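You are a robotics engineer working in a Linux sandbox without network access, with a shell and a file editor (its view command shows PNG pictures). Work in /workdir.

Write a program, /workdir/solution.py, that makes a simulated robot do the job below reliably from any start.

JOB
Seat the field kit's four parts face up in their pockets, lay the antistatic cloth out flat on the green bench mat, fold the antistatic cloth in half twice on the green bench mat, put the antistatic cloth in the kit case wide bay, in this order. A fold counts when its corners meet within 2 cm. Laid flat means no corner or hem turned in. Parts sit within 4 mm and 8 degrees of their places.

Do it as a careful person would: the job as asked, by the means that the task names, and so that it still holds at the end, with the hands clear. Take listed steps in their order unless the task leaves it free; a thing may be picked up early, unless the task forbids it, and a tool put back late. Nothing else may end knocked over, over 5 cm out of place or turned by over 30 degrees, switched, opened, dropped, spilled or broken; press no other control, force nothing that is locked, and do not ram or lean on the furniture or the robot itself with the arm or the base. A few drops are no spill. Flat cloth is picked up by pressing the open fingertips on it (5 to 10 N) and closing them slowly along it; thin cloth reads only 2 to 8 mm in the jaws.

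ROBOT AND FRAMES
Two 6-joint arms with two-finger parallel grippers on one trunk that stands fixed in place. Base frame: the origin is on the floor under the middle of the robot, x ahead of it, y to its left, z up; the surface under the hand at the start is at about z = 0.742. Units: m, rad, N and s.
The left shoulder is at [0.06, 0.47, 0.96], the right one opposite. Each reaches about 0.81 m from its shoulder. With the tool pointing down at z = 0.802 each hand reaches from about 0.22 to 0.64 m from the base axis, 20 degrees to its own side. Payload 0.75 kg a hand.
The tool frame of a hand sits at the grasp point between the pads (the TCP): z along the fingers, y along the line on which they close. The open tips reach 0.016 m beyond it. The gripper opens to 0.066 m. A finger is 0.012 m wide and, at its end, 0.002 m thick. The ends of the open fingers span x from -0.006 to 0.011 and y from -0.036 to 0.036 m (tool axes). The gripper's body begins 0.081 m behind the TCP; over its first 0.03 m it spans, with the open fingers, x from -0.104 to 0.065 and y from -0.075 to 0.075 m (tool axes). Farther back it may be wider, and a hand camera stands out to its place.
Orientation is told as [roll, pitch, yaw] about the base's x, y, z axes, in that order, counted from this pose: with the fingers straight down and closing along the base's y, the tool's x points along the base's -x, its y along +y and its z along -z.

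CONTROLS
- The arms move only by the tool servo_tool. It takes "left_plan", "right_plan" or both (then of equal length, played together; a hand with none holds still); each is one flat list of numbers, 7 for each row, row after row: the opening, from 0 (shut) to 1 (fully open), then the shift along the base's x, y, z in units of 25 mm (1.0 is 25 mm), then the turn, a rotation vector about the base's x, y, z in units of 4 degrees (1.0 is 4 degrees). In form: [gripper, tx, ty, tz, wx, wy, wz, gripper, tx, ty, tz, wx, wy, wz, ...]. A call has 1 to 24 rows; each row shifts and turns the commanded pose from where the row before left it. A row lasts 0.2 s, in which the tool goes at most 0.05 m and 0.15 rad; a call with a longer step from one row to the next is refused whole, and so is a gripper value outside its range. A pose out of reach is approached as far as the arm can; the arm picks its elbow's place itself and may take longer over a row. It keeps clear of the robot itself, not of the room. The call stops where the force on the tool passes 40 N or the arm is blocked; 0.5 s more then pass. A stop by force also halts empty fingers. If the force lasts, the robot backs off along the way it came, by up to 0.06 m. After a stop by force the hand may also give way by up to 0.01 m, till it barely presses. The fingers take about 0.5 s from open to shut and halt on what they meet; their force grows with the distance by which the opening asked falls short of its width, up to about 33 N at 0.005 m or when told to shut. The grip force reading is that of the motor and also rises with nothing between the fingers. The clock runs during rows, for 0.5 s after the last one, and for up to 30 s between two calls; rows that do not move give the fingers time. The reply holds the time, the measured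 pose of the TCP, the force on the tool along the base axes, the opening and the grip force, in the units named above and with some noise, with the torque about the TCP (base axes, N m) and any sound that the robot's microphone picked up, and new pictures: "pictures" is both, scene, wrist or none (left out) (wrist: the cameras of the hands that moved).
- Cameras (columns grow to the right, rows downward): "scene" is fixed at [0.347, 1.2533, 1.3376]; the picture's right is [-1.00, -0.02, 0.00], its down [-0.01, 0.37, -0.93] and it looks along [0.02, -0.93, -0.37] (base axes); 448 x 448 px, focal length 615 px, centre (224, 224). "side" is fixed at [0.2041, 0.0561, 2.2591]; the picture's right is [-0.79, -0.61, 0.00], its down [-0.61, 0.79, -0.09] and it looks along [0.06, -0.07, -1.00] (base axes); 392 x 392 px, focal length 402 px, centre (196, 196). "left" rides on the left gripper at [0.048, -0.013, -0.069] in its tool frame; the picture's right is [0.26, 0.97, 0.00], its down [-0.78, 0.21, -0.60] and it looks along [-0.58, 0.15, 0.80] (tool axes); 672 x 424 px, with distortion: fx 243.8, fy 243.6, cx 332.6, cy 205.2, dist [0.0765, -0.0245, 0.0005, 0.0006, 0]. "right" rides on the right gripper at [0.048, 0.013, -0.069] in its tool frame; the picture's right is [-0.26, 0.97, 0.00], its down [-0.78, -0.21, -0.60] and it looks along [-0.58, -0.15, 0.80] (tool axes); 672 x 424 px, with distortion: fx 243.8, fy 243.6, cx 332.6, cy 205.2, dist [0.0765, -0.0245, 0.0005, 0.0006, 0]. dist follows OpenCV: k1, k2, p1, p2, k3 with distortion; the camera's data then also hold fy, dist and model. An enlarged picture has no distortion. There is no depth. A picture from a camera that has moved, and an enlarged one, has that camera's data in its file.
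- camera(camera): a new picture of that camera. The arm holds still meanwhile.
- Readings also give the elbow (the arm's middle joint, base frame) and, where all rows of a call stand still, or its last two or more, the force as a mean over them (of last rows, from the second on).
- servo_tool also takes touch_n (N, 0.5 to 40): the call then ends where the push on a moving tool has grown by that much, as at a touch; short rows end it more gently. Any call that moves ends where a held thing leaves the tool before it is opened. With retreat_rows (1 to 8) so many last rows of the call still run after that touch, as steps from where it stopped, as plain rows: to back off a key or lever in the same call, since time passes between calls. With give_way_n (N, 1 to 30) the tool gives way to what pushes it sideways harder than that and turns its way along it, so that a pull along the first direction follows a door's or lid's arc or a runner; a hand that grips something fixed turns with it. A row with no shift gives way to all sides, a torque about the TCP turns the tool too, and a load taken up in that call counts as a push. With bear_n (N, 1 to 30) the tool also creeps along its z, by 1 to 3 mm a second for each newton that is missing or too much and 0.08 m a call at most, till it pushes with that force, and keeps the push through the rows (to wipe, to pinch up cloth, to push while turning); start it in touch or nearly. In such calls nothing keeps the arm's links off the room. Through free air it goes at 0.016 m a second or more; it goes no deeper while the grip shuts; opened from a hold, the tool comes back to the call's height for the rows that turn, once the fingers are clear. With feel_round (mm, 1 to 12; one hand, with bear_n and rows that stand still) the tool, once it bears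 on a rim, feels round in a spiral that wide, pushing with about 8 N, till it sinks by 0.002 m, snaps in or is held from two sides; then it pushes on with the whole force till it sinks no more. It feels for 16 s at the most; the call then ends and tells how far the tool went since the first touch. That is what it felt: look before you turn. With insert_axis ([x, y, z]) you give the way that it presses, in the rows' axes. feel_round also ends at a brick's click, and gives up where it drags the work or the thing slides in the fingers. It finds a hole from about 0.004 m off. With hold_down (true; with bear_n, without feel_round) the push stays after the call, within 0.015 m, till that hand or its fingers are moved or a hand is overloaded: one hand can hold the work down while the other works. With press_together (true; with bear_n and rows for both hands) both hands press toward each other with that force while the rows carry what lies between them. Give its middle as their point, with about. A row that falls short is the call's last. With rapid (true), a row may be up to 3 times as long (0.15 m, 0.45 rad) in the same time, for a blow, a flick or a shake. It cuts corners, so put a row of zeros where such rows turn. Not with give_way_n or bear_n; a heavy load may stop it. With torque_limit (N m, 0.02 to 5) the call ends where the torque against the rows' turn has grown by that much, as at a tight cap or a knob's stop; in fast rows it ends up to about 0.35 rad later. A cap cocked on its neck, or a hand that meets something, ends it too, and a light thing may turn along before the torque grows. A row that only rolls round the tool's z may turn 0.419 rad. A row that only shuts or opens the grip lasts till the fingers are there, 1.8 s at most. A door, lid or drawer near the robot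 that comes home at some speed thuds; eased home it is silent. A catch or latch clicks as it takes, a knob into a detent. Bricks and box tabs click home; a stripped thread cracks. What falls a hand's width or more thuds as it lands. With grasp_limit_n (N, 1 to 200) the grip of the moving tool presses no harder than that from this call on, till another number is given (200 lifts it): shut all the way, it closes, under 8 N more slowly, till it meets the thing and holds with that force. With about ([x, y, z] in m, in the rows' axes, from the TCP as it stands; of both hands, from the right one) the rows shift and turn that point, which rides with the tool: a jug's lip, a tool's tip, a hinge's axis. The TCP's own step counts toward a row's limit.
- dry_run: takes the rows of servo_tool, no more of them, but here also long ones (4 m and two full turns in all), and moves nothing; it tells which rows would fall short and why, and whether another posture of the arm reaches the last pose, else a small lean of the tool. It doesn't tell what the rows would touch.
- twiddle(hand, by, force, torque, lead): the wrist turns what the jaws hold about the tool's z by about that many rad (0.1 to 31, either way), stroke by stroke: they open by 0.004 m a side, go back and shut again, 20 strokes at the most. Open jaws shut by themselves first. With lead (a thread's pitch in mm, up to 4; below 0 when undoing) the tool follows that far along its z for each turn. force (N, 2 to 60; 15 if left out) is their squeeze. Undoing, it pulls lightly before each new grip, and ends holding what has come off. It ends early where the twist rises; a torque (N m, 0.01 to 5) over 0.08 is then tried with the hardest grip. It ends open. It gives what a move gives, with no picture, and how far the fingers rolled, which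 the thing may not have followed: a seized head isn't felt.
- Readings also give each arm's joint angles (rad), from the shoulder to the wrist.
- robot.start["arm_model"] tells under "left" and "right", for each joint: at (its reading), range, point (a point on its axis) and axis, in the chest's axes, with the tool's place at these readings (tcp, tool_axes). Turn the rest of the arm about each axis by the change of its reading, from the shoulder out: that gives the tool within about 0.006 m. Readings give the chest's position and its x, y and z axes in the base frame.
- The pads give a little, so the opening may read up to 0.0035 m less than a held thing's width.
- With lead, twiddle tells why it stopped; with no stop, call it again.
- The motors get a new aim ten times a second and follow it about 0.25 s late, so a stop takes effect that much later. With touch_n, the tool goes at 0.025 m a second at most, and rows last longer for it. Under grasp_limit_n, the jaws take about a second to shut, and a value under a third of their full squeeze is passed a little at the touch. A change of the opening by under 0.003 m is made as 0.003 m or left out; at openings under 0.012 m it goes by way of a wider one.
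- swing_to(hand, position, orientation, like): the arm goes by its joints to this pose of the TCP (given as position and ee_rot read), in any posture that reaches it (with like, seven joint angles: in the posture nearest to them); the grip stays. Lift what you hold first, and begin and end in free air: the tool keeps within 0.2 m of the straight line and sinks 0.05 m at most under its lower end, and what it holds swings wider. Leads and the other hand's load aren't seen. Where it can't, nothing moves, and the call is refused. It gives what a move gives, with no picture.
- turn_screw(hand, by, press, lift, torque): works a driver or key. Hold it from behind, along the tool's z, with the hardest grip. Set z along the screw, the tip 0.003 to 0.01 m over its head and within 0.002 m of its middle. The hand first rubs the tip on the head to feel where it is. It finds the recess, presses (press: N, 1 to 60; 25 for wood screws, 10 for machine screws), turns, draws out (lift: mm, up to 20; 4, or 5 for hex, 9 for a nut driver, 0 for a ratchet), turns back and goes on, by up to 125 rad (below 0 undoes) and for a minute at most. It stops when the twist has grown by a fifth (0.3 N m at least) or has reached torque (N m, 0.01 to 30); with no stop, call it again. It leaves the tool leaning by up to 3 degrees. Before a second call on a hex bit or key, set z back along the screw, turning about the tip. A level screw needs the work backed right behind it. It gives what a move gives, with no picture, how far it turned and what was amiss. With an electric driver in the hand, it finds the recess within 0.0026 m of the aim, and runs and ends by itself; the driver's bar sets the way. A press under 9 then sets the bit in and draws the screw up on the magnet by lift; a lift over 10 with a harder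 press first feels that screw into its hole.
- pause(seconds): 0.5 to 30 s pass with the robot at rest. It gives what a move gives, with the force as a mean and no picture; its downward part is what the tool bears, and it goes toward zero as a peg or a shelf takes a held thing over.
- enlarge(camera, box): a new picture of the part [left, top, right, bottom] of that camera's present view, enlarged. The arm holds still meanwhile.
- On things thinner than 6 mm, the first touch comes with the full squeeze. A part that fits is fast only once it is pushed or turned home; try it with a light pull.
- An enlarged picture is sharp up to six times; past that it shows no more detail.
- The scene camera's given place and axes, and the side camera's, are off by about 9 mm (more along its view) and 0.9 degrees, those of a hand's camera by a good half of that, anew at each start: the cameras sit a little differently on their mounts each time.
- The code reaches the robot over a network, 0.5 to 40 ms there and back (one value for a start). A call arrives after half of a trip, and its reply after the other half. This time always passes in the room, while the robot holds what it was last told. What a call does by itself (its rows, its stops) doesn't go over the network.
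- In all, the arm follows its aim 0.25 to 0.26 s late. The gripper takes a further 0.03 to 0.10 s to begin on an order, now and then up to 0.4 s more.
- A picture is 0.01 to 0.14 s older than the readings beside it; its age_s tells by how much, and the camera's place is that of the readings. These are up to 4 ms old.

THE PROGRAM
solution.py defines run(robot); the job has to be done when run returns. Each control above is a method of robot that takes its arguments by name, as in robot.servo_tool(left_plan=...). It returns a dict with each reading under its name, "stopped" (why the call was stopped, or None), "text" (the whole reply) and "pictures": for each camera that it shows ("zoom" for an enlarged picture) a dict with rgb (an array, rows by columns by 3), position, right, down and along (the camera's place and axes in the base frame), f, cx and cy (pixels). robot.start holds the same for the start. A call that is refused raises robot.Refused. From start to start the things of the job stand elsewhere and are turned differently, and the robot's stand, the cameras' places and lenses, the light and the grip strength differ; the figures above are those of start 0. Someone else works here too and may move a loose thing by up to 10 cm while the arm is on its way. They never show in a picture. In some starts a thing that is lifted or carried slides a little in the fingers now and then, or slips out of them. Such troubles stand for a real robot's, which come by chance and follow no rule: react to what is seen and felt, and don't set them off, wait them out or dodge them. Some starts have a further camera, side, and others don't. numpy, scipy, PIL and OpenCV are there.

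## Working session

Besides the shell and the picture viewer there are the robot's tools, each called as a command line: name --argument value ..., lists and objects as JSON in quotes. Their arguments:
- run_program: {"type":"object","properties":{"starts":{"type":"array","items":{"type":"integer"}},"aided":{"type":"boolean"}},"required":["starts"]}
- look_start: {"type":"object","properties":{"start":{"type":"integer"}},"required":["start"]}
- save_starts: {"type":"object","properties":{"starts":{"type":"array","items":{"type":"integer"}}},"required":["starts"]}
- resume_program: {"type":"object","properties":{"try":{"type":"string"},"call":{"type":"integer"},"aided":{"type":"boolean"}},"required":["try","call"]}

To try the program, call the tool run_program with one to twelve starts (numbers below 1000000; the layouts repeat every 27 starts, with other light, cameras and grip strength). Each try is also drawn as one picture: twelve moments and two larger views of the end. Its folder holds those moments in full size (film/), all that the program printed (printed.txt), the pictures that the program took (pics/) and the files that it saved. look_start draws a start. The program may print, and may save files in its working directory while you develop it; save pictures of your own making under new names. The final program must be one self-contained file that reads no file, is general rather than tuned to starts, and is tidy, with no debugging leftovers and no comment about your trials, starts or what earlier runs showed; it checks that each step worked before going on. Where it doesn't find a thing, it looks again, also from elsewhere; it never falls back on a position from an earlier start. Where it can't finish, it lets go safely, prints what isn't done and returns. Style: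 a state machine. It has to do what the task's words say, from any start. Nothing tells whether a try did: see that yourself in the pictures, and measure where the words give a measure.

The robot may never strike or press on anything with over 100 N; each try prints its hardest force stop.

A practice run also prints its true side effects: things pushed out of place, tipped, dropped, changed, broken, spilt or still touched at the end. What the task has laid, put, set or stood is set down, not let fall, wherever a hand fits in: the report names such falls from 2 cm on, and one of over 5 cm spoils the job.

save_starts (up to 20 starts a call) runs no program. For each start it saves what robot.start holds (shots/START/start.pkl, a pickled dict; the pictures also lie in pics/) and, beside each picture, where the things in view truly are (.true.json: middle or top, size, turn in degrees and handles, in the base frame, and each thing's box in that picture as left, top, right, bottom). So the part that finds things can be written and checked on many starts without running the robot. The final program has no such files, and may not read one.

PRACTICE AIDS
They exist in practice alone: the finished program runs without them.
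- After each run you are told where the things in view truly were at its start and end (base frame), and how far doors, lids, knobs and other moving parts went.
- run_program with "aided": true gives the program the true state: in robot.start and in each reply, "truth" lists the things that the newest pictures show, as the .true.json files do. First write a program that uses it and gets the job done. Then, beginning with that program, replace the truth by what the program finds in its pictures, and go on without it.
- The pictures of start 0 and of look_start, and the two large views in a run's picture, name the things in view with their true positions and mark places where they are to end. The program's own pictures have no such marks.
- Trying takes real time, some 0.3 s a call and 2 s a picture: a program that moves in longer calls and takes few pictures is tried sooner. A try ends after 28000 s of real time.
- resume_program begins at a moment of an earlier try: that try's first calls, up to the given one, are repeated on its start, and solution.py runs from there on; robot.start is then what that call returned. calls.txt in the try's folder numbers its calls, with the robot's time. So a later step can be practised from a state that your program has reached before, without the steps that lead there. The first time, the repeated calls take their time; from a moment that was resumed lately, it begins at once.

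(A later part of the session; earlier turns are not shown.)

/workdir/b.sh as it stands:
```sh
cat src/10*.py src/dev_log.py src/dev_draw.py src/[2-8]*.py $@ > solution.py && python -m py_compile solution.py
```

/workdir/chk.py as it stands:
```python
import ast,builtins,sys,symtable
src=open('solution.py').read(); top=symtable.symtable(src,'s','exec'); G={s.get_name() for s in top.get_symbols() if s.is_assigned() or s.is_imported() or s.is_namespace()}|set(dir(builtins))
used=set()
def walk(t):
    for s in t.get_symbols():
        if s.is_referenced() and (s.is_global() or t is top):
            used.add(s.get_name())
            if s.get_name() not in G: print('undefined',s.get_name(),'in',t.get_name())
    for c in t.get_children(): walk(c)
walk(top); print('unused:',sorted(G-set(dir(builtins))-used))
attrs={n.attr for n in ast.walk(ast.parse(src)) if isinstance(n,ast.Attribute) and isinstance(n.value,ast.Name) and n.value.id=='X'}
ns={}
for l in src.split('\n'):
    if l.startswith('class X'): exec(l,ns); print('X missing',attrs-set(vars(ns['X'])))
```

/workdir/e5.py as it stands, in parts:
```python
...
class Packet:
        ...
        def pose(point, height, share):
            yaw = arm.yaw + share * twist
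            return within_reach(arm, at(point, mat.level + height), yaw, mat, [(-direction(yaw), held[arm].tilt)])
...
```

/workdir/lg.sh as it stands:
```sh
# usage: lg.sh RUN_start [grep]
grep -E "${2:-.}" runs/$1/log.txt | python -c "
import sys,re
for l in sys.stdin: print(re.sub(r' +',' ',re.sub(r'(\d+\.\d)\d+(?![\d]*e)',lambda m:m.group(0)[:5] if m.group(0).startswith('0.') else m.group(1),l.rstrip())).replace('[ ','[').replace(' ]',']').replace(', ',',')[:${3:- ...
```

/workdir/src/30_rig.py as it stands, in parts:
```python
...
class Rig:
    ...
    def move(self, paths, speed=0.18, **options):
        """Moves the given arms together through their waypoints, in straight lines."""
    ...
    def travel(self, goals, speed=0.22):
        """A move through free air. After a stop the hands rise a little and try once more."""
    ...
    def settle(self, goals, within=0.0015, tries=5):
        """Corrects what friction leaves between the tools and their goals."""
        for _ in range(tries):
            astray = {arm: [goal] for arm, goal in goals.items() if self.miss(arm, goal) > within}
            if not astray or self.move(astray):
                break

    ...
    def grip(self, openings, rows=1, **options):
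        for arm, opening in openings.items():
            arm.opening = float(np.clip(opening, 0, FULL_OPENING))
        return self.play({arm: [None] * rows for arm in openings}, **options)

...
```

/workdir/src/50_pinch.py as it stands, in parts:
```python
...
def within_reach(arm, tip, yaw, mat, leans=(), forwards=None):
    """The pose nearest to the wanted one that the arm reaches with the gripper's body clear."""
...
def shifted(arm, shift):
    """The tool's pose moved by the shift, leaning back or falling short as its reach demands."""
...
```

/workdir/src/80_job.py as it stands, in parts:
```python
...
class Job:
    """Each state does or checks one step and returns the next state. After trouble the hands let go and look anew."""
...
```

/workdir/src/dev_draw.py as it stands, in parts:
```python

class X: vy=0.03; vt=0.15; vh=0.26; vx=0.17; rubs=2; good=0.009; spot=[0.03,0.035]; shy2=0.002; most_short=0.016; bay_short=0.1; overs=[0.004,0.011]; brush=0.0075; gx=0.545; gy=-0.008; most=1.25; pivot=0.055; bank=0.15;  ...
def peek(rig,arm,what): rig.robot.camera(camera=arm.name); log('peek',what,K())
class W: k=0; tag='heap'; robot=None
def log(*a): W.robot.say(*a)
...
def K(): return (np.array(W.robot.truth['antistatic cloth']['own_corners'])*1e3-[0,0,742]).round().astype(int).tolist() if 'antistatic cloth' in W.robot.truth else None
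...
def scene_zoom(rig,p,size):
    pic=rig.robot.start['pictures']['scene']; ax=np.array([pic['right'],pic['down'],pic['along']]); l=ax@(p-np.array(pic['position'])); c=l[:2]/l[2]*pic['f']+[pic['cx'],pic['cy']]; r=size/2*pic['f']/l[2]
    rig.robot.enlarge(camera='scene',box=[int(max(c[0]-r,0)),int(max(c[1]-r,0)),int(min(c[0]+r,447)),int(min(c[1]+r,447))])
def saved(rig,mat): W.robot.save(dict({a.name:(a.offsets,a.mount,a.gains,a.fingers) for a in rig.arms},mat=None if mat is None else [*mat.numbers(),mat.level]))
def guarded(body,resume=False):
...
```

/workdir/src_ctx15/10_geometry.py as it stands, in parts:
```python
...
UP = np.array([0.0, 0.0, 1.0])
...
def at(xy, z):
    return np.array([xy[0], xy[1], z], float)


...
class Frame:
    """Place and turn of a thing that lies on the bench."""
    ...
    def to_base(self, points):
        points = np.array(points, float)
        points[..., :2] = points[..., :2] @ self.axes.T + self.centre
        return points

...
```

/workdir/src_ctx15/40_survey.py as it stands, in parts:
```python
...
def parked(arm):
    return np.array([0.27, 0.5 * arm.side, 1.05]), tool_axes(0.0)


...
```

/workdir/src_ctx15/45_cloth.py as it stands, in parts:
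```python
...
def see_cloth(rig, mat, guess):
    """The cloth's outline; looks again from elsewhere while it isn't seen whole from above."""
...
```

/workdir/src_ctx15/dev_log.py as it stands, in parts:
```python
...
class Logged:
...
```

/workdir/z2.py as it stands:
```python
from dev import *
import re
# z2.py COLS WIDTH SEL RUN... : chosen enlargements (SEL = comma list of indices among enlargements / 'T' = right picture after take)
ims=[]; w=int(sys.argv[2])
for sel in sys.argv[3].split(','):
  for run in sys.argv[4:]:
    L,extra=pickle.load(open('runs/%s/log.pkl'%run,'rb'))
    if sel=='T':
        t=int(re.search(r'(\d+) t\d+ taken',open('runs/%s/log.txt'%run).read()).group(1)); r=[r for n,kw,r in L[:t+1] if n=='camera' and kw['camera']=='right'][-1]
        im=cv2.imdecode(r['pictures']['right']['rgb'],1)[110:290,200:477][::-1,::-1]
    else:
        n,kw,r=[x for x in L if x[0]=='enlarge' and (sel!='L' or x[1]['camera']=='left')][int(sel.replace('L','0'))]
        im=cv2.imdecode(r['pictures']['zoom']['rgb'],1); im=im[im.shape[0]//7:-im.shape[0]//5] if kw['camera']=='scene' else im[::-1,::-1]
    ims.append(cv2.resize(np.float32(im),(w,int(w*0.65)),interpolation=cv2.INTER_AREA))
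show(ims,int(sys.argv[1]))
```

View /workdir/v/a.png

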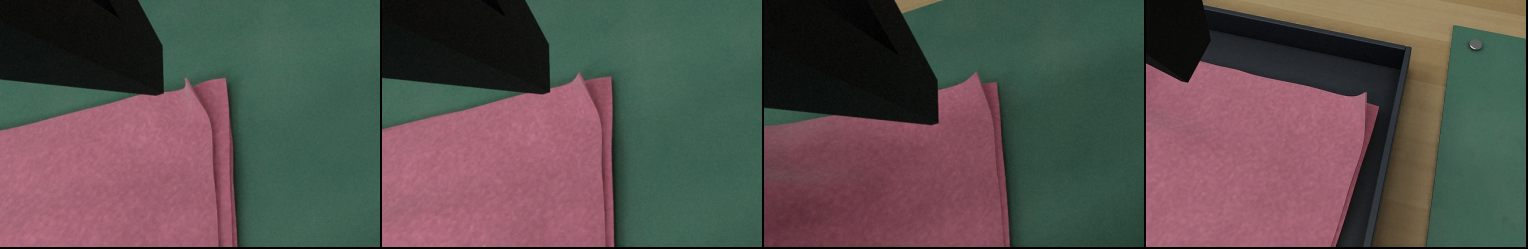

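```bash
cd /workdir && sed -i 's/vt=0.15;/vt=0.4;/' src/dev_draw.py && for s in 40 41 42 43 44 45 46 47 48 49 50 51; do sh lg.sh 084_start$s ' placed| open |RES F2|arc 1 ' 400 | head -4 | python -c "
import sys,re,numpy as np
o=[]
for l in sys.stdin:
    k=np.array(eval(re.search(r'\[\[.*?\]\]',l).group(0))); m=re.search(r'lean (\S+)',l); o.append((m.group(1) if m else '')+str(sorted(k[:,2].tolist())))
print($s,*o)"; done
cat > r5m.py <<'EOF'
def body(rig,mat):
    L,R=rig.arms; rig.travel({L:parked(L)}); rig.robot.camera(camera='scene')
    def press(p,secs,f):
        R.opening=0.004; pose=within_reach(R,at(p,mat.level+0.012),0.9,mat)
        rig.move({R:[(pose[0]+0.06*UP,pose[1]),(pose[0]+0.02*UP,pose[1])]}); rig.settle({R:(pose[0]+0.02*UP,pose[1])},0.002,3)
        rig.move({R:[(pose[0]-0.012*UP,pose[1])]},0.03); rig.grip({R:R.opening},8,bear_n=f,hold_down=True); rig.robot.pause(seconds=secs); scene_zoom(rig,at(p,mat.level+0.01),0.15); log('pressed',K())
        rig.move({R:[shifted(R,0.05*UP)]},0.06); scene_zoom(rig,at(p,mat.level+0.01),0.15); log('lifted',K()); W.hist.append(K()[2])
    sh=see_cloth(rig,mat,np.array([0.41,-0.18])); rig.travel({L:parked(L)}); W.hist.append(K()[2])
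    press(np.array([0.338,-0.122]),0.5,5); press(np.array([0.338,-0.120]),25,10)
run=guarded(body,True)
EOF
sh b.sh res.py r5m.py
```

```text
40 0.69[1, 2, 11, 22] [1, 2, 13, 25] [1, 2, 2, 13] [1, 2, 2, 11]
41 0.69[1, 6, 8, 21] [1, 6, 9, 20] [1, 6, 16, 27] [1, 6, 14, 14]
42 0.72[8, 11, 30, 31] [8, 11, 30, 31] [6, 6, 8, 14] [2, 5, 6, 9]
43 0.66[1, 14, 19, 22] [1, 16, 21, 24] [1, 11, 14, 15] [1, 9, 11, 12]
44 0.73[1, 1, 16, 21] [1, 1, 20, 26] [1, 1, 6, 11] [1, 1, 6, 11]
45 0.72[1, 6, 23, 27] [1, 6, 23, 27] [1, 3, 13, 14] [1, 3, 11, 13]
46 0.72[6, 8, 23, 24] [6, 8, 24, 25] [5, 7, 11, 12] [5, 6, 10, 12]
47 0.72[1, 6, 13, 14] [1, 6, 19, 20] [1, 2, 3, 15] [1, 2, 3, 18]
48 0.65[6, 7, 22, 25] [7, 8, 20, 23] [2, 5, 6, 10] [1, 3, 4, 10]
49 0.72[3, 6, 25, 26] [2, 5, 23, 24] [3, 5, 9, 10] [3, 5, 8, 9]
50 0.69[1, 7, 23, 24] [1, 7, 23, 24] [1, 4, 7, 8] [1, 3, 6, 7]
51 0.72[1, 3, 12, 16] [1, 3, 15, 19] [1, 3, 4, 15] [1, 3, 4, 18]
```

resume_program --try "072_start4" --call 350 --aided true

```text
start 4: the program ran to its end; ended at 489 s after 31 calls; force stops 0; side effects: none; picture: runs/087_start4/film.png
truly, at the start (base frame, m): strap tester middle [0.316, 0.225, 0.757], turned 111.0 degrees; earthing block middle [0.443, 0.462, 0.759], turned -124.0 degrees; fuse pack middle [0.331, 0.481, 0.757], turned 179.0 degrees; cord reel middle [0.303, 0.305, 0.756], turned 123.0 degrees; antistatic cloth middle [0.511, -0.452, 0.757], its own corners [[0.38, -0.437, 0.741], [0.513, -0.388, 0.741], [0.569, -0.545, 0.741], [0.492, -0.563, 0.741]], 27% lying open; green bench mat top [0.5, -0.09, 0.742], turned -90.0 degrees; kit case wide bay top [0.565, 0.272, 0.744], turned -90.0 degrees; kit case middle [0.528, 0.272, 0.753], turned -180.0 degrees
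truly, at the end (base frame, m): strap tester middle [0.316, 0.225, 0.757], turned 111.0 degrees; earthing block middle [0.443, 0.462, 0.759], turned -124.0 degrees; fuse pack middle [0.331, 0.481, 0.757], turned 179.0 degrees; cord reel middle [0.303, 0.305, 0.756], turned 123.0 degrees; antistatic cloth middle [0.402, -0.178, 0.745], its own corners [[0.325, -0.093, 0.747], [0.323, -0.093, 0.743], [0.322, -0.116, 0.761], [0.323, -0.091, 0.749]], 26% lying open; green bench mat top [0.5, -0.09, 0.742], turned -90.0 degrees; kit case wide bay top [0.565, 0.272, 0.744], turned -90.0 degrees; red tape gun middle [0.484, 0.595, 0.769], turned 8.0 degrees; kit case middle [0.528, 0.272, 0.753], turned -180.0 degrees
truly, parts that move: shipping carton right bottom flap turns from 90 (shut) to 0 (open) degrees: -0 at the start, -0 to -0 on the way, -0 at the end
488.9 [328, -122, 20] [326, -118, 20] [322, -116, 19]
```

```bash
cd /workdir; sh lg.sh 087_start4 'pressed|lifted' 170; python z2.py 4 380 0,1,2,3 087_start4
```

```text
21 t454 pressed [[326,-93,5],[323,-93,1],[326,-124,4],[324,-92,7]]
23 t456 lifted [[325,-93,5],[323,-93,1],[326,-118,20],[323,-91,7]]
29 t487 pressed [[326,-92,2],[323,-93,1],[323,-121,4],[324,-91,5]]
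31 t489 lifted [[325,-93,5],[323,-93,1],[322,-116,19],[323,-91,7]]
```

View /workdir/v/a.png

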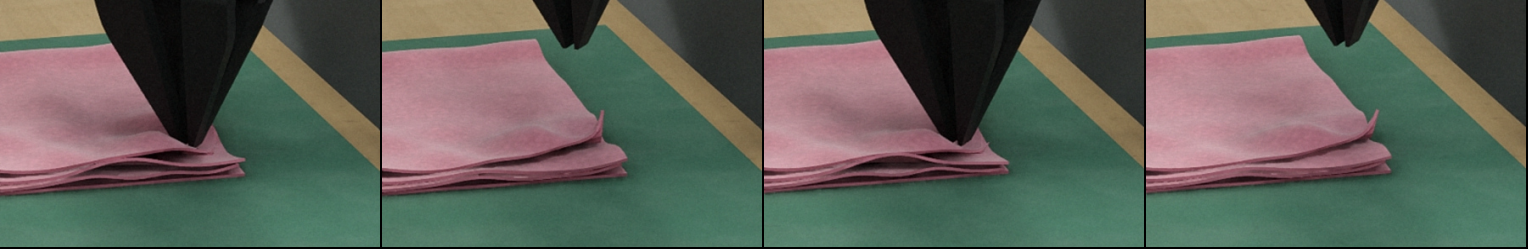

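```bash
cd /workdir && cat > q1m.py <<'EOF'
class ClothJob(Job):
    MOST_VISITS=dict(Job.MOST_VISITS,spread=16,fold_once=2,fold_again=2,stow=4)
    def seat_part(s):
        s.mat.case=Frame(*s.mat.to_base([0.028,0.362]),s.mat.yaw); s.loose=[]; s.steps_done=1
        return s.check_cloth
    def spread(s):
        return Job.spread(s) if W.robot.t<520 else None
    def unfold(s):
        return Job.unfold(s) if W.robot.t<420 else None
def run(robot):
    import traceback
    W.robot=robot=Logged(robot); W.hist=[]; W.mat=None; job=ClothJob(robot)
    try: job.run()
    except Exception as e: log(traceback.format_exc()); W.hist.append('EXC '+repr(e)[:90])
    print(round(robot.t),*W.hist); saved(job.rig,W.mat)
EOF
sh b.sh q1m.py; python chk.py
```

```text
undefined resumed in run
unused: ['glance', 'guarded', 'peek', 'run']
X missing set()
```

run_program --starts '[52,53,54,55,56,57,58,59,60,61,62,70]' --aided true

```text
start 52: the program ran to its end; ended at 774 s after 647 calls; force stops 0; side effects: none; picture: runs/088_start52/film.png
truly, at the start (base frame, m): strap tester middle [0.416, 0.462, 0.757], turned -28.0 degrees; earthing block middle [0.321, 0.285, 0.759], turned -39.0 degrees; fuse pack middle [0.284, 0.427, 0.757], turned 102.0 degrees; cord reel middle [0.304, 0.211, 0.756], turned -17.0 degrees; antistatic cloth middle [0.472, -0.413, 0.758], its own corners [[0.349, -0.405, 0.741], [0.467, -0.357, 0.741], [0.534, -0.486, 0.741], [0.446, -0.518, 0.741]], 26% lying open; green bench mat top [0.501, -0.09, 0.742], turned -90.0 degrees; kit case wide bay top [0.565, 0.272, 0.744], turned -90.0 degrees; kit case middle [0.528, 0.272, 0.753], turned -180.0 degrees
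truly, at the end (base frame, m): strap tester middle [0.416, 0.462, 0.757], turned -28.0 degrees; earthing block middle [0.321, 0.285, 0.759], turned -39.0 degrees; fuse pack middle [0.284, 0.427, 0.757], turned 102.0 degrees; cord reel middle [0.304, 0.211, 0.756], turned -17.0 degrees; antistatic cloth middle [0.56, 0.275, 0.749], its own corners [[0.64, 0.19, 0.745], [0.633, 0.185, 0.753], [0.633, 0.184, 0.751], [0.636, 0.188, 0.746]], 25% lying open; green bench mat top [0.501, -0.09, 0.742], turned -90.0 degrees; kit case wide bay top [0.565, 0.272, 0.744], turned -90.0 degrees; red tape gun middle [0.484, 0.595, 0.769], turned 8.0 degrees; kit case middle [0.528, 0.272, 0.753], turned -180.0 degrees
done
774 h2 d4 k4 h9 b9 h8 b9 F1:[6, 16] E:[13, 15] F2:12/14 BR:15/17 q14,-1:15 SQ:13/14 q0,0:13 q0,0:10 ST:9/12 q0,0:9

start 53: the program ran to its end; ended at 693 s after 561 calls; force stops 0; side effects: none; picture: runs/088_start53/film.png
truly, at the start (base frame, m): strap tester middle [0.31, 0.228, 0.757], turned -79.0 degrees; earthing block middle [0.294, 0.466, 0.759], turned -84.0 degrees; fuse pack middle [0.297, 0.281, 0.757], turned 3.0 degrees; cord reel middle [0.312, 0.396, 0.756], turned 117.0 degrees; antistatic cloth middle [0.455, -0.437, 0.758], its own corners [[0.331, -0.458, 0.741], [0.424, -0.379, 0.741], [0.544, -0.506, 0.741], [0.455, -0.553, 0.741]], 29% lying open; green bench mat top [0.501, -0.09, 0.742], turned -90.0 degrees; kit case wide bay top [0.565, 0.272, 0.744], turned -90.0 degrees; kit case middle [0.528, 0.272, 0.753], turned -180.0 degrees
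truly, at the end (base frame, m): strap tester middle [0.31, 0.228, 0.757], turned -79.0 degrees; earthing block middle [0.294, 0.466, 0.759], turned -84.0 degrees; fuse pack middle [0.297, 0.281, 0.757], turned 3.0 degrees; cord reel middle [0.312, 0.396, 0.756], turned 117.0 degrees; antistatic cloth middle [0.542, -0.026, 0.751], its own corners [[0.578, -0.128, 0.744], [0.582, -0.13, 0.751], [0.584, -0.122, 0.758], [0.579, -0.123, 0.743]], 20% lying open; green bench mat top [0.501, -0.09, 0.742], turned -90.0 degrees; kit case wide bay top [0.565, 0.272, 0.744], turned -90.0 degrees; red tape gun middle [0.484, 0.595, 0.769], turned 8.0 degrees; kit case middle [0.528, 0.272, 0.753], turned -180.0 degrees
truly, parts that move: shipping carton right bottom flap turns from 90 (shut) to 0 (open) degrees: -0 at the start, -0 to -0 on the way, -0 at the end
not done: laying the cloth flat, folding it once, folding it again, stowing it
693 h2 d3 k4 d4 k4 d3 k6 h9 b9 F1:[3, 6] E:[3, 5] F2:5/12 BR:8/16

start 54: the program ran to its end; ended at 511 s after 438 calls; force stops 0; side effects: none; picture: runs/088_start54/film.png
truly, at the start (base frame, m): strap tester middle [0.325, 0.189, 0.757], turned -122.0 degrees; earthing block middle [0.408, 0.454, 0.759], turned 27.0 degrees; fuse pack middle [0.279, 0.435, 0.757], turned 113.0 degrees; cord reel middle [0.311, 0.295, 0.756], turned -133.0 degrees; antistatic cloth middle [0.436, -0.445, 0.758], its own corners [[0.333, -0.471, 0.741], [0.387, -0.389, 0.741], [0.523, -0.493, 0.741], [0.456, -0.532, 0.767]], 24% lying open; green bench mat top [0.5, -0.09, 0.742], turned -90.0 degrees; kit case wide bay top [0.565, 0.272, 0.744], turned -90.0 degrees; kit case middle [0.528, 0.272, 0.753], turned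 -180.0 degrees; red tape gun middle [0.484, 0.595, 0.769], turned 8.0 degrees
truly, at the end (base frame, m): strap tester middle [0.325, 0.189, 0.757], turned -122.0 degrees; earthing block middle [0.408, 0.454, 0.759], turned 27.0 degrees; fuse pack middle [0.279, 0.435, 0.757], turned 113.0 degrees; cord reel middle [0.311, 0.295, 0.756], turned -133.0 degrees; antistatic cloth middle [0.56, 0.265, 0.749], its own corners [[0.641, 0.187, 0.747], [0.644, 0.176, 0.745], [0.642, 0.186, 0.749], [0.639, 0.183, 0.748]], 25% lying open; green bench mat top [0.5, -0.09, 0.742], turned -90.0 degrees; kit case wide bay top [0.565, 0.272, 0.744], turned -90.0 degrees; red tape gun middle [0.484, 0.595, 0.769], turned 8.0 degrees; kit case middle [0.529, 0.272, 0.753], turned -180.0 degrees
done
511 h2 d4 k5 h9 F1:[29, 30] E:[5, 7] F2:7/7 BR:22/23 q22,-2:22 SQ:12/12 q0,0:12 q4,0:8 ST:11/12 q9,-3:11

start 55: the program ran to its end; ended at 671 s after 548 calls; force stops 1, the hardest at 40 N; side effects: none; picture: runs/088_start55/film.png
truly, at the start (base frame, m): strap tester middle [0.32, 0.3, 0.757], turned -81.0 degrees; earthing block middle [0.301, 0.394, 0.759], turned -101.0 degrees; fuse pack middle [0.426, 0.458, 0.757], turned -155.0 degrees; cord reel middle [0.305, 0.181, 0.756], turned -57.0 degrees; antistatic cloth middle [0.409, -0.445, 0.758], its own corners [[0.301, -0.461, 0.741], [0.378, -0.381, 0.741], [0.504, -0.503, 0.741], [0.391, -0.55, 0.741]], 28% lying open; green bench mat top [0.5, -0.09, 0.742], turned -90.0 degrees; kit case wide bay top [0.565, 0.272, 0.744], turned -90.0 degrees; kit case middle [0.528, 0.272, 0.753], turned -180.0 degrees
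truly, at the end (base frame, m): strap tester middle [0.32, 0.3, 0.757], turned -81.0 degrees; earthing block middle [0.301, 0.394, 0.759], turned -101.0 degrees; fuse pack middle [0.426, 0.458, 0.757], turned -155.0 degrees; cord reel middle [0.305, 0.181, 0.756], turned -57.0 degrees; antistatic cloth middle [0.567, 0.264, 0.748], its own corners [[0.65, 0.186, 0.751], [0.643, 0.179, 0.745], [0.644, 0.175, 0.746], [0.648, 0.177, 0.747]], 26% lying open; green bench mat top [0.5, -0.09, 0.742], turned -90.0 degrees; kit case wide bay top [0.565, 0.272, 0.744], turned -90.0 degrees; red tape gun middle [0.484, 0.595, 0.769], turned 8.0 degrees; kit case middle [0.529, 0.272, 0.753], turned -180.0 degrees
done
671 h2 d3 k4 h4 s5 h9 b9 F1:[14, 29] E:[9, 9] F2:8/8 BR:9/10 q3,0:9 q5,0:11 ST:13/13 q9,-4:13

start 56: the program ran to its end; ended at 532 s after 424 calls; force stops 0; side effects: none; picture: runs/088_start56/film.png
truly, at the start (base frame, m): strap tester middle [0.313, 0.196, 0.757], turned -91.0 degrees; earthing block middle [0.319, 0.262, 0.759], turned -102.0 degrees; fuse pack middle [0.322, 0.364, 0.757], turned -17.0 degrees; cord reel middle [0.324, 0.123, 0.756], turned -177.0 degrees; antistatic cloth middle [0.459, -0.562, 0.759], its own corners [[0.342, -0.554, 0.741], [0.458, -0.497, 0.741], [0.519, -0.65, 0.741], [0.407, -0.664, 0.741]], 28% lying open; green bench mat top [0.501, -0.14, 0.742], turned -90.0 degrees; kit case wide bay top [0.565, 0.222, 0.744], turned -90.0 degrees; kit case middle [0.528, 0.222, 0.753], turned -180.0 degrees
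truly, at the end (base frame, m): strap tester middle [0.313, 0.196, 0.757], turned -91.0 degrees; earthing block middle [0.319, 0.262, 0.759], turned -102.0 degrees; fuse pack middle [0.322, 0.364, 0.757], turned -17.0 degrees; cord reel middle [0.324, 0.123, 0.756], turned -177.0 degrees; antistatic cloth middle [0.49, -0.143, 0.746], its own corners [[0.573, 0.066, 0.764], [0.384, -0.182, 0.75], [0.506, -0.384, 0.741], [0.313, -0.098, 0.752]], 59% lying open; green bench mat top [0.501, -0.14, 0.742], turned -90.0 degrees; kit case wide bay top [0.565, 0.222, 0.744], turned -90.0 degrees; red tape gun middle [0.484, 0.545, 0.769], turned 8.0 degrees
truly, parts that move: shipping carton right bottom flap turns from 90 (shut) to 0 (open) degrees: -0 at the start, -0 to -0 on the way, -0 at the end; shipping carton back bottom flap turns from 90 (shut) to 0 (open) degrees: 0 at the start, 0 to 0 on the way, 0 at the end; shipping carton right wall turns from 90 (shut) to 0 (open) degrees: 2 at the start, 2 to 2 on the way, 2 at the end
spread: the cloth slipped out of a hand
not done: laying the cloth flat, folding it once, folding it again, stowing it
532 h2 d4 k4 d3 k5 h9 b1 d3 h8 k5

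start 57: the program ran to its end; ended at 526 s after 410 calls; force stops 0; side effects: none; picture: runs/088_start57/film.png
truly, at the start (base frame, m): strap tester middle [0.332, 0.181, 0.757], turned -105.0 degrees; earthing block middle [0.329, 0.248, 0.759], turned -81.0 degrees; fuse pack middle [0.368, 0.352, 0.757], turned 118.0 degrees; cord reel middle [0.264, 0.06, 0.756], turned -126.0 degrees; antistatic cloth middle [0.443, -0.589, 0.759], its own corners [[0.342, -0.54, 0.741], [0.464, -0.523, 0.741], [0.484, -0.696, 0.741], [0.372, -0.681, 0.741]], 25% lying open; green bench mat top [0.501, -0.19, 0.742], turned -90.0 degrees; kit case wide bay top [0.565, 0.172, 0.744], turned -90.0 degrees; kit case middle [0.528, 0.172, 0.753], turned -180.0 degrees
truly, at the end (base frame, m): strap tester middle [0.332, 0.181, 0.757], turned -105.0 degrees; earthing block middle [0.329, 0.248, 0.759], turned -81.0 degrees; fuse pack middle [0.368, 0.352, 0.757], turned 118.0 degrees; cord reel middle [0.264, 0.06, 0.756], turned -126.0 degrees; antistatic cloth middle [0.443, -0.237, 0.756], its own corners [[0.367, -0.266, 0.765], [0.511, -0.42, 0.746], [0.478, -0.325, 0.759], [0.409, -0.006, 0.743]], 37% lying open; green bench mat top [0.501, -0.19, 0.742], turned -90.0 degrees; kit case wide bay top [0.565, 0.172, 0.744], turned -90.0 degrees; red tape gun middle [0.484, 0.495, 0.769], turned 8.0 degrees; shipping carton back bottom flap middle [0.336, 0.735, 0.751], turned to 0.0 degrees (shut 90.0, open 0.0)
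truly, parts that move: shipping carton back bottom flap turns from 90 (shut) to 0 (open) degrees: 0 at the start, 0 to 0 on the way, 0 at the end; shipping carton right wall turns from 90 (shut) to 0 (open) degrees: 2 at the start, 2 to 2 on the way, 2 at the end; shipping carton back wall turns from 90 (shut) to 0 (open) degrees: 178 at the start, 178 to 178 on the way, 178 at the end; shipping carton right bottom flap turns from 90 (shut) to 0 (open) degrees: -0 at the start, -0 to -0 on the way, -0 at the end
spread: the cloth slipped out of a hand
spread: the cloth slipped out of a hand
not done: laying the cloth flat, folding it once, folding it again, stowing it
526 h2 d4 k6 h7 h1 d2 d3 k5 s3

start 58: the program ran to its end; ended at 592 s after 495 calls; force stops 0; side effects: none; picture: runs/088_start58/film.png
truly, at the start (base frame, m): strap tester middle [0.316, 0.225, 0.757], turned 111.0 degrees; earthing block middle [0.443, 0.462, 0.759], turned -124.0 degrees; fuse pack middle [0.331, 0.481, 0.757], turned 179.0 degrees; cord reel middle [0.303, 0.305, 0.756], turned 123.0 degrees; antistatic cloth middle [0.511, -0.452, 0.757], its own corners [[0.38, -0.437, 0.741], [0.513, -0.388, 0.741], [0.569, -0.545, 0.741], [0.492, -0.563, 0.741]], 27% lying open; green bench mat top [0.5, -0.09, 0.742], turned -90.0 degrees; kit case wide bay top [0.565, 0.272, 0.744], turned -90.0 degrees; kit case middle [0.528, 0.272, 0.753], turned -180.0 degrees
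truly, at the end (base frame, m): strap tester middle [0.316, 0.225, 0.757], turned 111.0 degrees; earthing block middle [0.443, 0.462, 0.759], turned -124.0 degrees; fuse pack middle [0.331, 0.481, 0.757], turned 179.0 degrees; cord reel middle [0.303, 0.305, 0.756], turned 123.0 degrees; antistatic cloth middle [0.57, 0.256, 0.749], its own corners [[0.652, 0.172, 0.75], [0.653, 0.176, 0.753], [0.654, 0.177, 0.755], [0.661, 0.182, 0.745]], 26% lying open; green bench mat top [0.5, -0.09, 0.742], turned -90.0 degrees; kit case wide bay top [0.565, 0.272, 0.744], turned -90.0 degrees; red tape gun middle [0.484, 0.595, 0.769], turned 8.0 degrees
done
592 h2 d4 k6 h9 b9 F1:[4, 22] E:[6, 22] F2:15/17 BR:11/14 q14,-1:11 SQ:28/30 q0,0:28 q5,0:24 ST:13/14 q7,0:13

start 59: the program ran to its end; ended at 544 s after 424 calls; force stops 0; side effects: none; picture: runs/088_start59/film.png
truly, at the start (base frame, m): strap tester middle [0.343, 0.145, 0.758], turned -180.0 degrees; earthing block middle [0.331, 0.42, 0.759], turned -29.0 degrees; fuse pack middle [0.429, 0.436, 0.757], turned -100.0 degrees; cord reel middle [0.311, 0.27, 0.756], turned 82.0 degrees; antistatic cloth middle [0.457, -0.467, 0.759], its own corners [[0.35, -0.495, 0.741], [0.424, -0.415, 0.741], [0.532, -0.535, 0.741], [0.507, -0.593, 0.741]], 26% lying open; green bench mat top [0.5, -0.09, 0.742], turned -90.0 degrees; kit case wide bay top [0.565, 0.272, 0.744], turned -90.0 degrees; kit case middle [0.528, 0.272, 0.753], turned -180.0 degrees
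truly, at the end (base frame, m): strap tester middle [0.343, 0.145, 0.758], turned -180.0 degrees; earthing block middle [0.331, 0.42, 0.759], turned -29.0 degrees; fuse pack middle [0.429, 0.436, 0.757], turned -100.0 degrees; cord reel middle [0.311, 0.27, 0.756], turned 82.0 degrees; antistatic cloth middle [0.469, -0.088, 0.748], its own corners [[0.27, -0.027, 0.743], [0.472, -0.215, 0.744], [0.407, -0.151, 0.743], [0.571, 0.114, 0.755]], 65% lying open; green bench mat top [0.5, -0.09, 0.742], turned -90.0 degrees; kit case wide bay top [0.565, 0.272, 0.744], turned -90.0 degrees; red tape gun middle [0.484, 0.595, 0.769], turned 8.0 degrees
spread: the cloth slipped out of a hand
spread: the cloth slipped out of a hand
not done: laying the cloth flat, folding it once, folding it again, stowing it
544 h2 d3 k6 h7 h9 b2 d3 d4 k6

start 60: the program ran to its end; ended at 714 s after 570 calls; force stops 0; side effects: none; picture: runs/088_start60/film.png
truly, at the start (base frame, m): strap tester middle [0.332, 0.243, 0.757], turned -79.0 degrees; earthing block middle [0.342, 0.456, 0.759], turned -86.0 degrees; fuse pack middle [0.33, 0.336, 0.757], turned 78.0 degrees; cord reel middle [0.292, 0.161, 0.756], turned -112.0 degrees; antistatic cloth middle [0.527, -0.446, 0.757], its own corners [[0.412, -0.397, 0.741], [0.543, -0.384, 0.741], [0.57, -0.532, 0.741], [0.463, -0.55, 0.743]], 29% lying open; green bench mat top [0.5, -0.09, 0.742], turned -90.0 degrees; kit case wide bay top [0.565, 0.272, 0.744], turned -90.0 degrees; kit case middle [0.528, 0.272, 0.753], turned -180.0 degrees
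truly, at the end (base frame, m): strap tester middle [0.332, 0.243, 0.757], turned -79.0 degrees; earthing block middle [0.342, 0.456, 0.759], turned -86.0 degrees; fuse pack middle [0.33, 0.336, 0.757], turned 78.0 degrees; cord reel middle [0.292, 0.161, 0.756], turned -112.0 degrees; antistatic cloth middle [0.525, -0.011, 0.753], its own corners [[0.56, -0.103, 0.752], [0.566, -0.109, 0.748], [0.561, -0.111, 0.75], [0.558, -0.105, 0.75]], 18% lying open; green bench mat top [0.5, -0.09, 0.742], turned -90.0 degrees; kit case wide bay top [0.565, 0.272, 0.744], turned -90.0 degrees; red tape gun middle [0.484, 0.595, 0.769], turned 8.0 degrees
truly, parts that move: shipping carton right bottom flap turns from 90 (shut) to 0 (open) degrees: -0 at the start, -0 to -0 on the way, -0 at the end
not done: laying the cloth flat, folding it once, folding it again, stowing it
714 h2 d3 k2 d4 h9 b8 h9 b9 F1:[20, 26] E:[8, 11] F2:8/10 BR:9/9

start 61: the program ran to its end; ended at 773 s after 643 calls; force stops 1, the hardest at 40 N; side effects: none; picture: runs/088_start61/film.png
truly, at the start (base frame, m): strap tester middle [0.316, 0.26, 0.757], turned -85.0 degrees; earthing block middle [0.376, 0.431, 0.759], turned 3.0 degrees; fuse pack middle [0.318, 0.404, 0.757], turned 97.0 degrees; cord reel middle [0.317, 0.186, 0.756], turned -98.0 degrees; antistatic cloth middle [0.535, -0.512, 0.76], its own corners [[0.428, -0.522, 0.741], [0.539, -0.45, 0.741], [0.601, -0.59, 0.741], [0.514, -0.586, 0.748]], 27% lying open; green bench mat top [0.5, -0.09, 0.742], turned -90.0 degrees; kit case wide bay top [0.565, 0.272, 0.744], turned -90.0 degrees; kit case middle [0.528, 0.272, 0.753], turned -180.0 degrees; red tape gun middle [0.484, 0.595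, 0.769], turned 8.0 degrees
truly, at the end (base frame, m): strap tester middle [0.316, 0.26, 0.757], turned -85.0 degrees; earthing block middle [0.376, 0.431, 0.759], turned 3.0 degrees; fuse pack middle [0.318, 0.404, 0.757], turned 97.0 degrees; cord reel middle [0.317, 0.186, 0.756], turned -98.0 degrees; antistatic cloth middle [0.568, 0.277, 0.749], its own corners [[0.654, 0.195, 0.745], [0.66, 0.211, 0.745], [0.652, 0.198, 0.753], [0.652, 0.197, 0.752]], 25% lying open; green bench mat top [0.5, -0.09, 0.742], turned -90.0 degrees; kit case wide bay top [0.565, 0.272, 0.744], turned -90.0 degrees; red tape gun middle [0.484, 0.595, 0.769], turned 8.0 degrees; kit case middle [0.528, 0.272, 0.753], turned -180.0 degrees
done
773 h2 d3 k6 h8 h9 b9 h9 b9 F1:[11, 16] E:[13, 14] F2:6/9 BR:8/11 q11,-7:8 SQ:17/18 q5,0:17 q5,0:18 ST:17/18 q5,0:17

start 62: the program ran to its end; ended at 742 s after 640 calls; force stops 0; side effects: none; picture: runs/088_start62/film.png
truly, at the start (base frame, m): strap tester middle [0.319, 0.242, 0.757], turned -68.0 degrees; earthing block middle [0.305, 0.331, 0.759], turned 131.0 degrees; fuse pack middle [0.354, 0.471, 0.757], turned 96.0 degrees; cord reel middle [0.298, 0.161, 0.756], turned 58.0 degrees; antistatic cloth middle [0.493, -0.432, 0.758], its own corners [[0.383, -0.421, 0.741], [0.474, -0.371, 0.743], [0.561, -0.511, 0.741], [0.467, -0.517, 0.763]], 25% lying open; green bench mat top [0.5, -0.09, 0.742], turned -90.0 degrees; kit case wide bay top [0.565, 0.272, 0.744], turned -90.0 degrees; kit case middle [0.528, 0.272, 0.753], turned -180.0 degrees
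truly, at the end (base frame, m): strap tester middle [0.319, 0.242, 0.757], turned -68.0 degrees; earthing block middle [0.305, 0.331, 0.759], turned 131.0 degrees; fuse pack middle [0.354, 0.471, 0.757], turned 96.0 degrees; cord reel middle [0.298, 0.161, 0.756], turned 58.0 degrees; antistatic cloth middle [0.561, 0.267, 0.749], its own corners [[0.643, 0.199, 0.745], [0.639, 0.17, 0.758], [0.642, 0.168, 0.763], [0.645, 0.219, 0.745]], 28% lying open; green bench mat top [0.5, -0.09, 0.742], turned -90.0 degrees; kit case wide bay top [0.565, 0.272, 0.744], turned -90.0 degrees; red tape gun middle [0.484, 0.595, 0.769], turned 8.0 degrees
done
742 h2 d3 d6 h8 h9 b9 h9 F1:[26, 30] E:[5, 30] F2:19/22 BR:19/23 q15,2:19 SQ:28/34 q12,2:28 SQ:45/48 q4,0:45 q5,0:46 ST:51/54 q9,3:51

start 70: the program ran to its end; ended at 497 s after 427 calls; force stops 0; side effects: none; picture: runs/088_start70/film.png
truly, at the start (base frame, m): strap tester middle [0.347, 0.232, 0.757], turned -86.0 degrees; earthing block middle [0.361, 0.359, 0.759], turned -35.0 degrees; fuse pack middle [0.368, 0.448, 0.757], turned 132.0 degrees; cord reel middle [0.357, 0.157, 0.756], turned -164.0 degrees; antistatic cloth middle [0.479, -0.503, 0.758], its own corners [[0.369, -0.473, 0.741], [0.478, -0.444, 0.741], [0.548, -0.602, 0.741], [0.445, -0.567, 0.751]], 27% lying open; green bench mat top [0.551, -0.09, 0.742], turned -90.0 degrees; kit case wide bay top [0.615, 0.272, 0.744], turned -90.0 degrees; kit case middle [0.578, 0.272, 0.753], turned -180.0 degrees
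truly, at the end (base frame, m): strap tester middle [0.347, 0.232, 0.757], turned -86.0 degrees; earthing block middle [0.361, 0.359, 0.759], turned -35.0 degrees; fuse pack middle [0.368, 0.448, 0.757], turned 132.0 degrees; cord reel middle [0.357, 0.157, 0.756], turned -164.0 degrees; antistatic cloth middle [0.586, -0.027, 0.754], its own corners [[0.643, -0.112, 0.744], [0.645, -0.115, 0.749], [0.645, -0.117, 0.75], [0.645, -0.11, 0.743]], 18% lying open; green bench mat top [0.551, -0.09, 0.742], turned -90.0 degrees; kit case wide bay top [0.615, 0.272, 0.744], turned -90.0 degrees; red tape gun middle [0.534, 0.595, 0.769], turned 8.0 degrees
not done: laying the cloth flat, folding it once, folding it again, stowing it
497 h2 d3 k6 h9 F1:[26, 29] E:[6, 9] F2:9/11 BR:7/10
```

```bash
cd /workdir; ls; wc -l src/*; cat b.sh; cat src/dev_draw.py
```

```text
__pycache__
af.py
b.sh
bz.py
cal.pkl
cal1.py
cal2.py
cat_im.py
chk.py
cl.py
col.py
dev.py
e1.py
e10m.py
e11m.py
e2.py
e3.py
e4.py
e4m.py
e5.py
e5m.py
e6.py
e6m.py
e7m.py
e8.py
e8m.py
e9.py
e9m.py
ed.py
f0.py
f1m.py
f2.py
f2m.py
f3.py
f3m.py
fing.py
fl.py
flats.pkl
fo.py
fold_H.txt
ft.py
g1m.py
g2m.py
g3m.py
g4m.py
g5m.py
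geo.py
h1m.py
h2m.py
hys.py
j1m.py
j2m.py
k1m.py
k9m.py
kq.py
ks.py
l1m.py
le.py
lg.sh
lib0.py
m1m.py
mkres.py
mm.py
mont.py
n1m.py
nq.py
o1m.py
o2m.py
o3m.py
oor.py
p1m.py
p2m.py
p3m.py
pc.py
pics
pk.py
pm.py
q1m.py
r1m.py
r2m.py
r3m.py
r4m.py
r5m.py
res.py
res_084.py
rs.sh
runs
seq.py
shots
solution.py
src
src_ctx10
src_ctx11
src_ctx12
src_ctx13
src_ctx14
src_ctx15
src_ctx7
src_ctx8
src_ctx9
start0
sw.py
sx.py
sy.py
sz.py
t.py
t1.py
t2.py
t_.py
tab.py
tr.py
v
var.py
z2.py
z3.py
zz.py
   125 src/10_geometry.py
   170 src/20_camera.py
   221 src/30_rig.py
   132 src/40_survey.py
   206 src/42_kit.py
   296 src/43_seat.py
   159 src/45_cloth.py
   261 src/50_pinch.py
   186 src/60_flatten.py
   327 src/70_fold.py
   169 src/80_job.py
    57 src/dev_draw.py
    23 src/dev_log.py
  2332 total
cat src/10*.py src/dev_log.py src/dev_draw.py src/[2-8]*.py $@ > solution.py && python -m py_compile solution.py


class X: vy=0.03; vt=0.4; vh=0.26; vx=0.17; rubs=2; good=0.009; spot=[0.03,0.035]; shy2=0.002; most_short=0.016; bay_short=0.1; overs=[0.004,0.011]; brush=0.0075; gx=0.545; gy=-0.008; most=1.25; pivot=0.055; bank=0.15; low=0.06; side=0.01; ridges=[(0.016,0.054),(0.018,0.06),(0.028,0.06)]; lay=[(0.225,1.0),(0.15,0.8),(0.1,0.56),(0.05,0.3),(0.015,0.12),(0,0)]; over=0.01; caught=0.005; after=0.0; pleat=0.004; drop=0.003; force2=7; arc=[(0.1,0.023,0.045,-0.35,0.1),(0.27,0.073,0.06,-0.95,0.3),(0.45,0.113,0.055,-1.3,0.5),(0.72,0.103,0.045,-0.87,0.7),(0.92,0.058,0.04,-0.43,0.8),(0.99,0.013,0.03,-0.09,0.8),(1,0,0.013,0,0.8)]; lefty=-0.1; slant=0.33; show=2; even2=0.006; round=[(0.25,0.045,0.03),(0.6,0.05,0.03),(1,0,0.025),(1,0,0.012)]; band=0.045; rub=4; shy=0.003; even=0.0085; aside=0.006; bias=0.004; close=0.0004; attempts=2; across=0.9; step=0.006; margin2=0.008; lead=0.0025; sink=0.001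; maxroll=0.3; pics={}; force=5; thick=0.002; inset2=0.024; bite2=0.021; biteM=0.03; inM=0.01; highM=0.05; out2=0.007; biteC=0.032; high=0.075; way=1.0; stretch=0.002; vary=None
def peek(rig,arm,what): rig.robot.camera(camera=arm.name); log('peek',what,K())
class W: k=0; tag='heap'; robot=None
def log(*a): W.robot.say(*a)
def tag(t): W.tag=t
def K(): return (np.array(W.robot.truth['antistatic cloth']['own_corners'])*1e3-[0,0,742]).round().astype(int).tolist() if 'antistatic cloth' in W.robot.truth else None
def spread():
    if not K(): return None
    k=np.array(K(),float); d=np.linalg.norm(k[:,None]-k,axis=-1); return np.sort(d[np.triu_indices(4,1)]).round().astype(int).tolist()
def xy():
    if not K(): return [0]*6
    k=np.array(K(),float)[:,:2]; d=np.linalg.norm(k[:,None]-k,axis=-1); return np.sort(d[np.triu_indices(4,1)]).round().astype(int).tolist()
def charted(chart,rgb,mat): W.ch,W.im,W.mat=chart,np.clip(rgb,0,255).astype(np.uint8),mat
def seen(rig,sh):
    t=W.robot.truth.get('antistatic cloth'); W.title=W.tag+(' %.2f'%sh.cover if sh else '')
    if t:
        for p in t['own_corners']: cv2.circle(W.im,tuple(W.ch.cells(p).round().astype(int).tolist()),3,(0,0,255),-1)
        W.title+=' %.2f'%t['lies_open']
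    if sh: log('SEEN',W.k+1,W.title,K(),[(round(np.degrees(t.angle))) for t in sh.tips])
    W.k+=1; draw()
def draw(marks=()):
    if not hasattr(W,'title'): return
    for p,line,o in marks:
        n=direction(line+np.pi/2)*o/2; cv2.line(W.im,*[tuple(W.ch.cells(q).round().astype(int).tolist()) for q in (p-n,p+n)],(255,255,0),2)
    y0=int(W.ch.cells([0,W.mat.centre[1]-0.5])[0]); im=W.im[20:380,max(y0,0):y0+510][::-1,::-1].copy(); cv2.putText(im,W.title,(5,28),0,1.0,(255,0,0),2)
    cv2.imwrite('m%02d.png'%W.k,im[:,:,::-1])
def zoom(rig,a,p,size):
    v=rig.look(a); px=v.pixels(at(p,0.745)); r=size/2*243/np.linalg.norm(at(p,0.745)-v.position)
    if v.inside(px,5): rig.robot.enlarge(camera=a.name,box=[int(max(px[0]-r*1.58,0)),int(max(px[1]-r,0)),int(min(px[0]+r*1.58,671)),int(min(px[1]+r,423))])
def scene_zoom(rig,p,size):
    pic=rig.robot.start['pictures']['scene']; ax=np.array([pic['right'],pic['down'],pic['along']]); l=ax@(p-np.array(pic['position'])); c=l[:2]/l[2]*pic['f']+[pic['cx'],pic['cy']]; r=size/2*pic['f']/l[2]
    rig.robot.enlarge(camera='scene',box=[int(max(c[0]-r,0)),int(max(c[1]-r,0)),int(min(c[0]+r,447)),int(min(c[1]+r,447))])
def saved(rig,mat): W.robot.save(dict({a.name:(a.offsets,a.mount,a.gains,a.fingers) for a in rig.arms},mat=None if mat is None else [*mat.numbers(),mat.level]))
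def guarded(body,resume=False):
    def run(robot):
        import traceback
        W.robot=robot=Logged(robot); W.hist=[]; W.mat=None; rig=None
        try:
            if resume: rig,mat=resumed(robot)
            else: rig=Rig(robot); mat=survey(rig); log('mat',mat.numbers(),mat.level)
            W.mat=mat; W.rig=rig; mat.case=Frame(*mat.to_base([0.028,0.362]),mat.yaw); body(rig,mat)
        except Exception as e: log(traceback.format_exc() if not isinstance(e,Trouble) else e); W.hist.append('EXC '+repr(e)[:90])
        print(robot.t,*W.hist); saved(rig,W.mat)
    return run
def rel(part):
    T=W.robot.truth
    if part.name not in T: return None
    t,c=T[part.name],T['kit case']; p=Frame(*c['centre'][:2],np.radians(c['yaw']+180)).to_local(t['centre'])
    return [float(x) for x in [round(1e3*(p[0]-part.pocket[0]),1),round(1e3*(p[1]-part.pocket[1]),1),round(1e3*(p[2]-0.748-part.size[2]/2)),round(float(np.degrees(wrap(np.radians(t['yaw']-c['yaw']),part.period or 1e-9)))),t["tilt"]]]
def report(job):
    sh,rig=job.shape,job.rig
    if W.tag in('F1','F2','ST','BR','SQ'):
        sp=spread(); W.hist.append('%s:%s'%(W.tag,sp and (xy()[:2] if W.tag=='F1' else '%d/%d'%(xy()[-1],sp[-1])))); log('RES',W.tag,K(),(sh.corners()*1e3).round().astype(int).tolist(),round(sh.cover,3))
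        W.tag in('F1','SQ') or zoom(rig,rig.left if W.tag=='ST' else rig.right,sh.centre,0.3)
    else: W.hist.append(W.tag[0]+'%d'%min(sh.cover*10,9))
```

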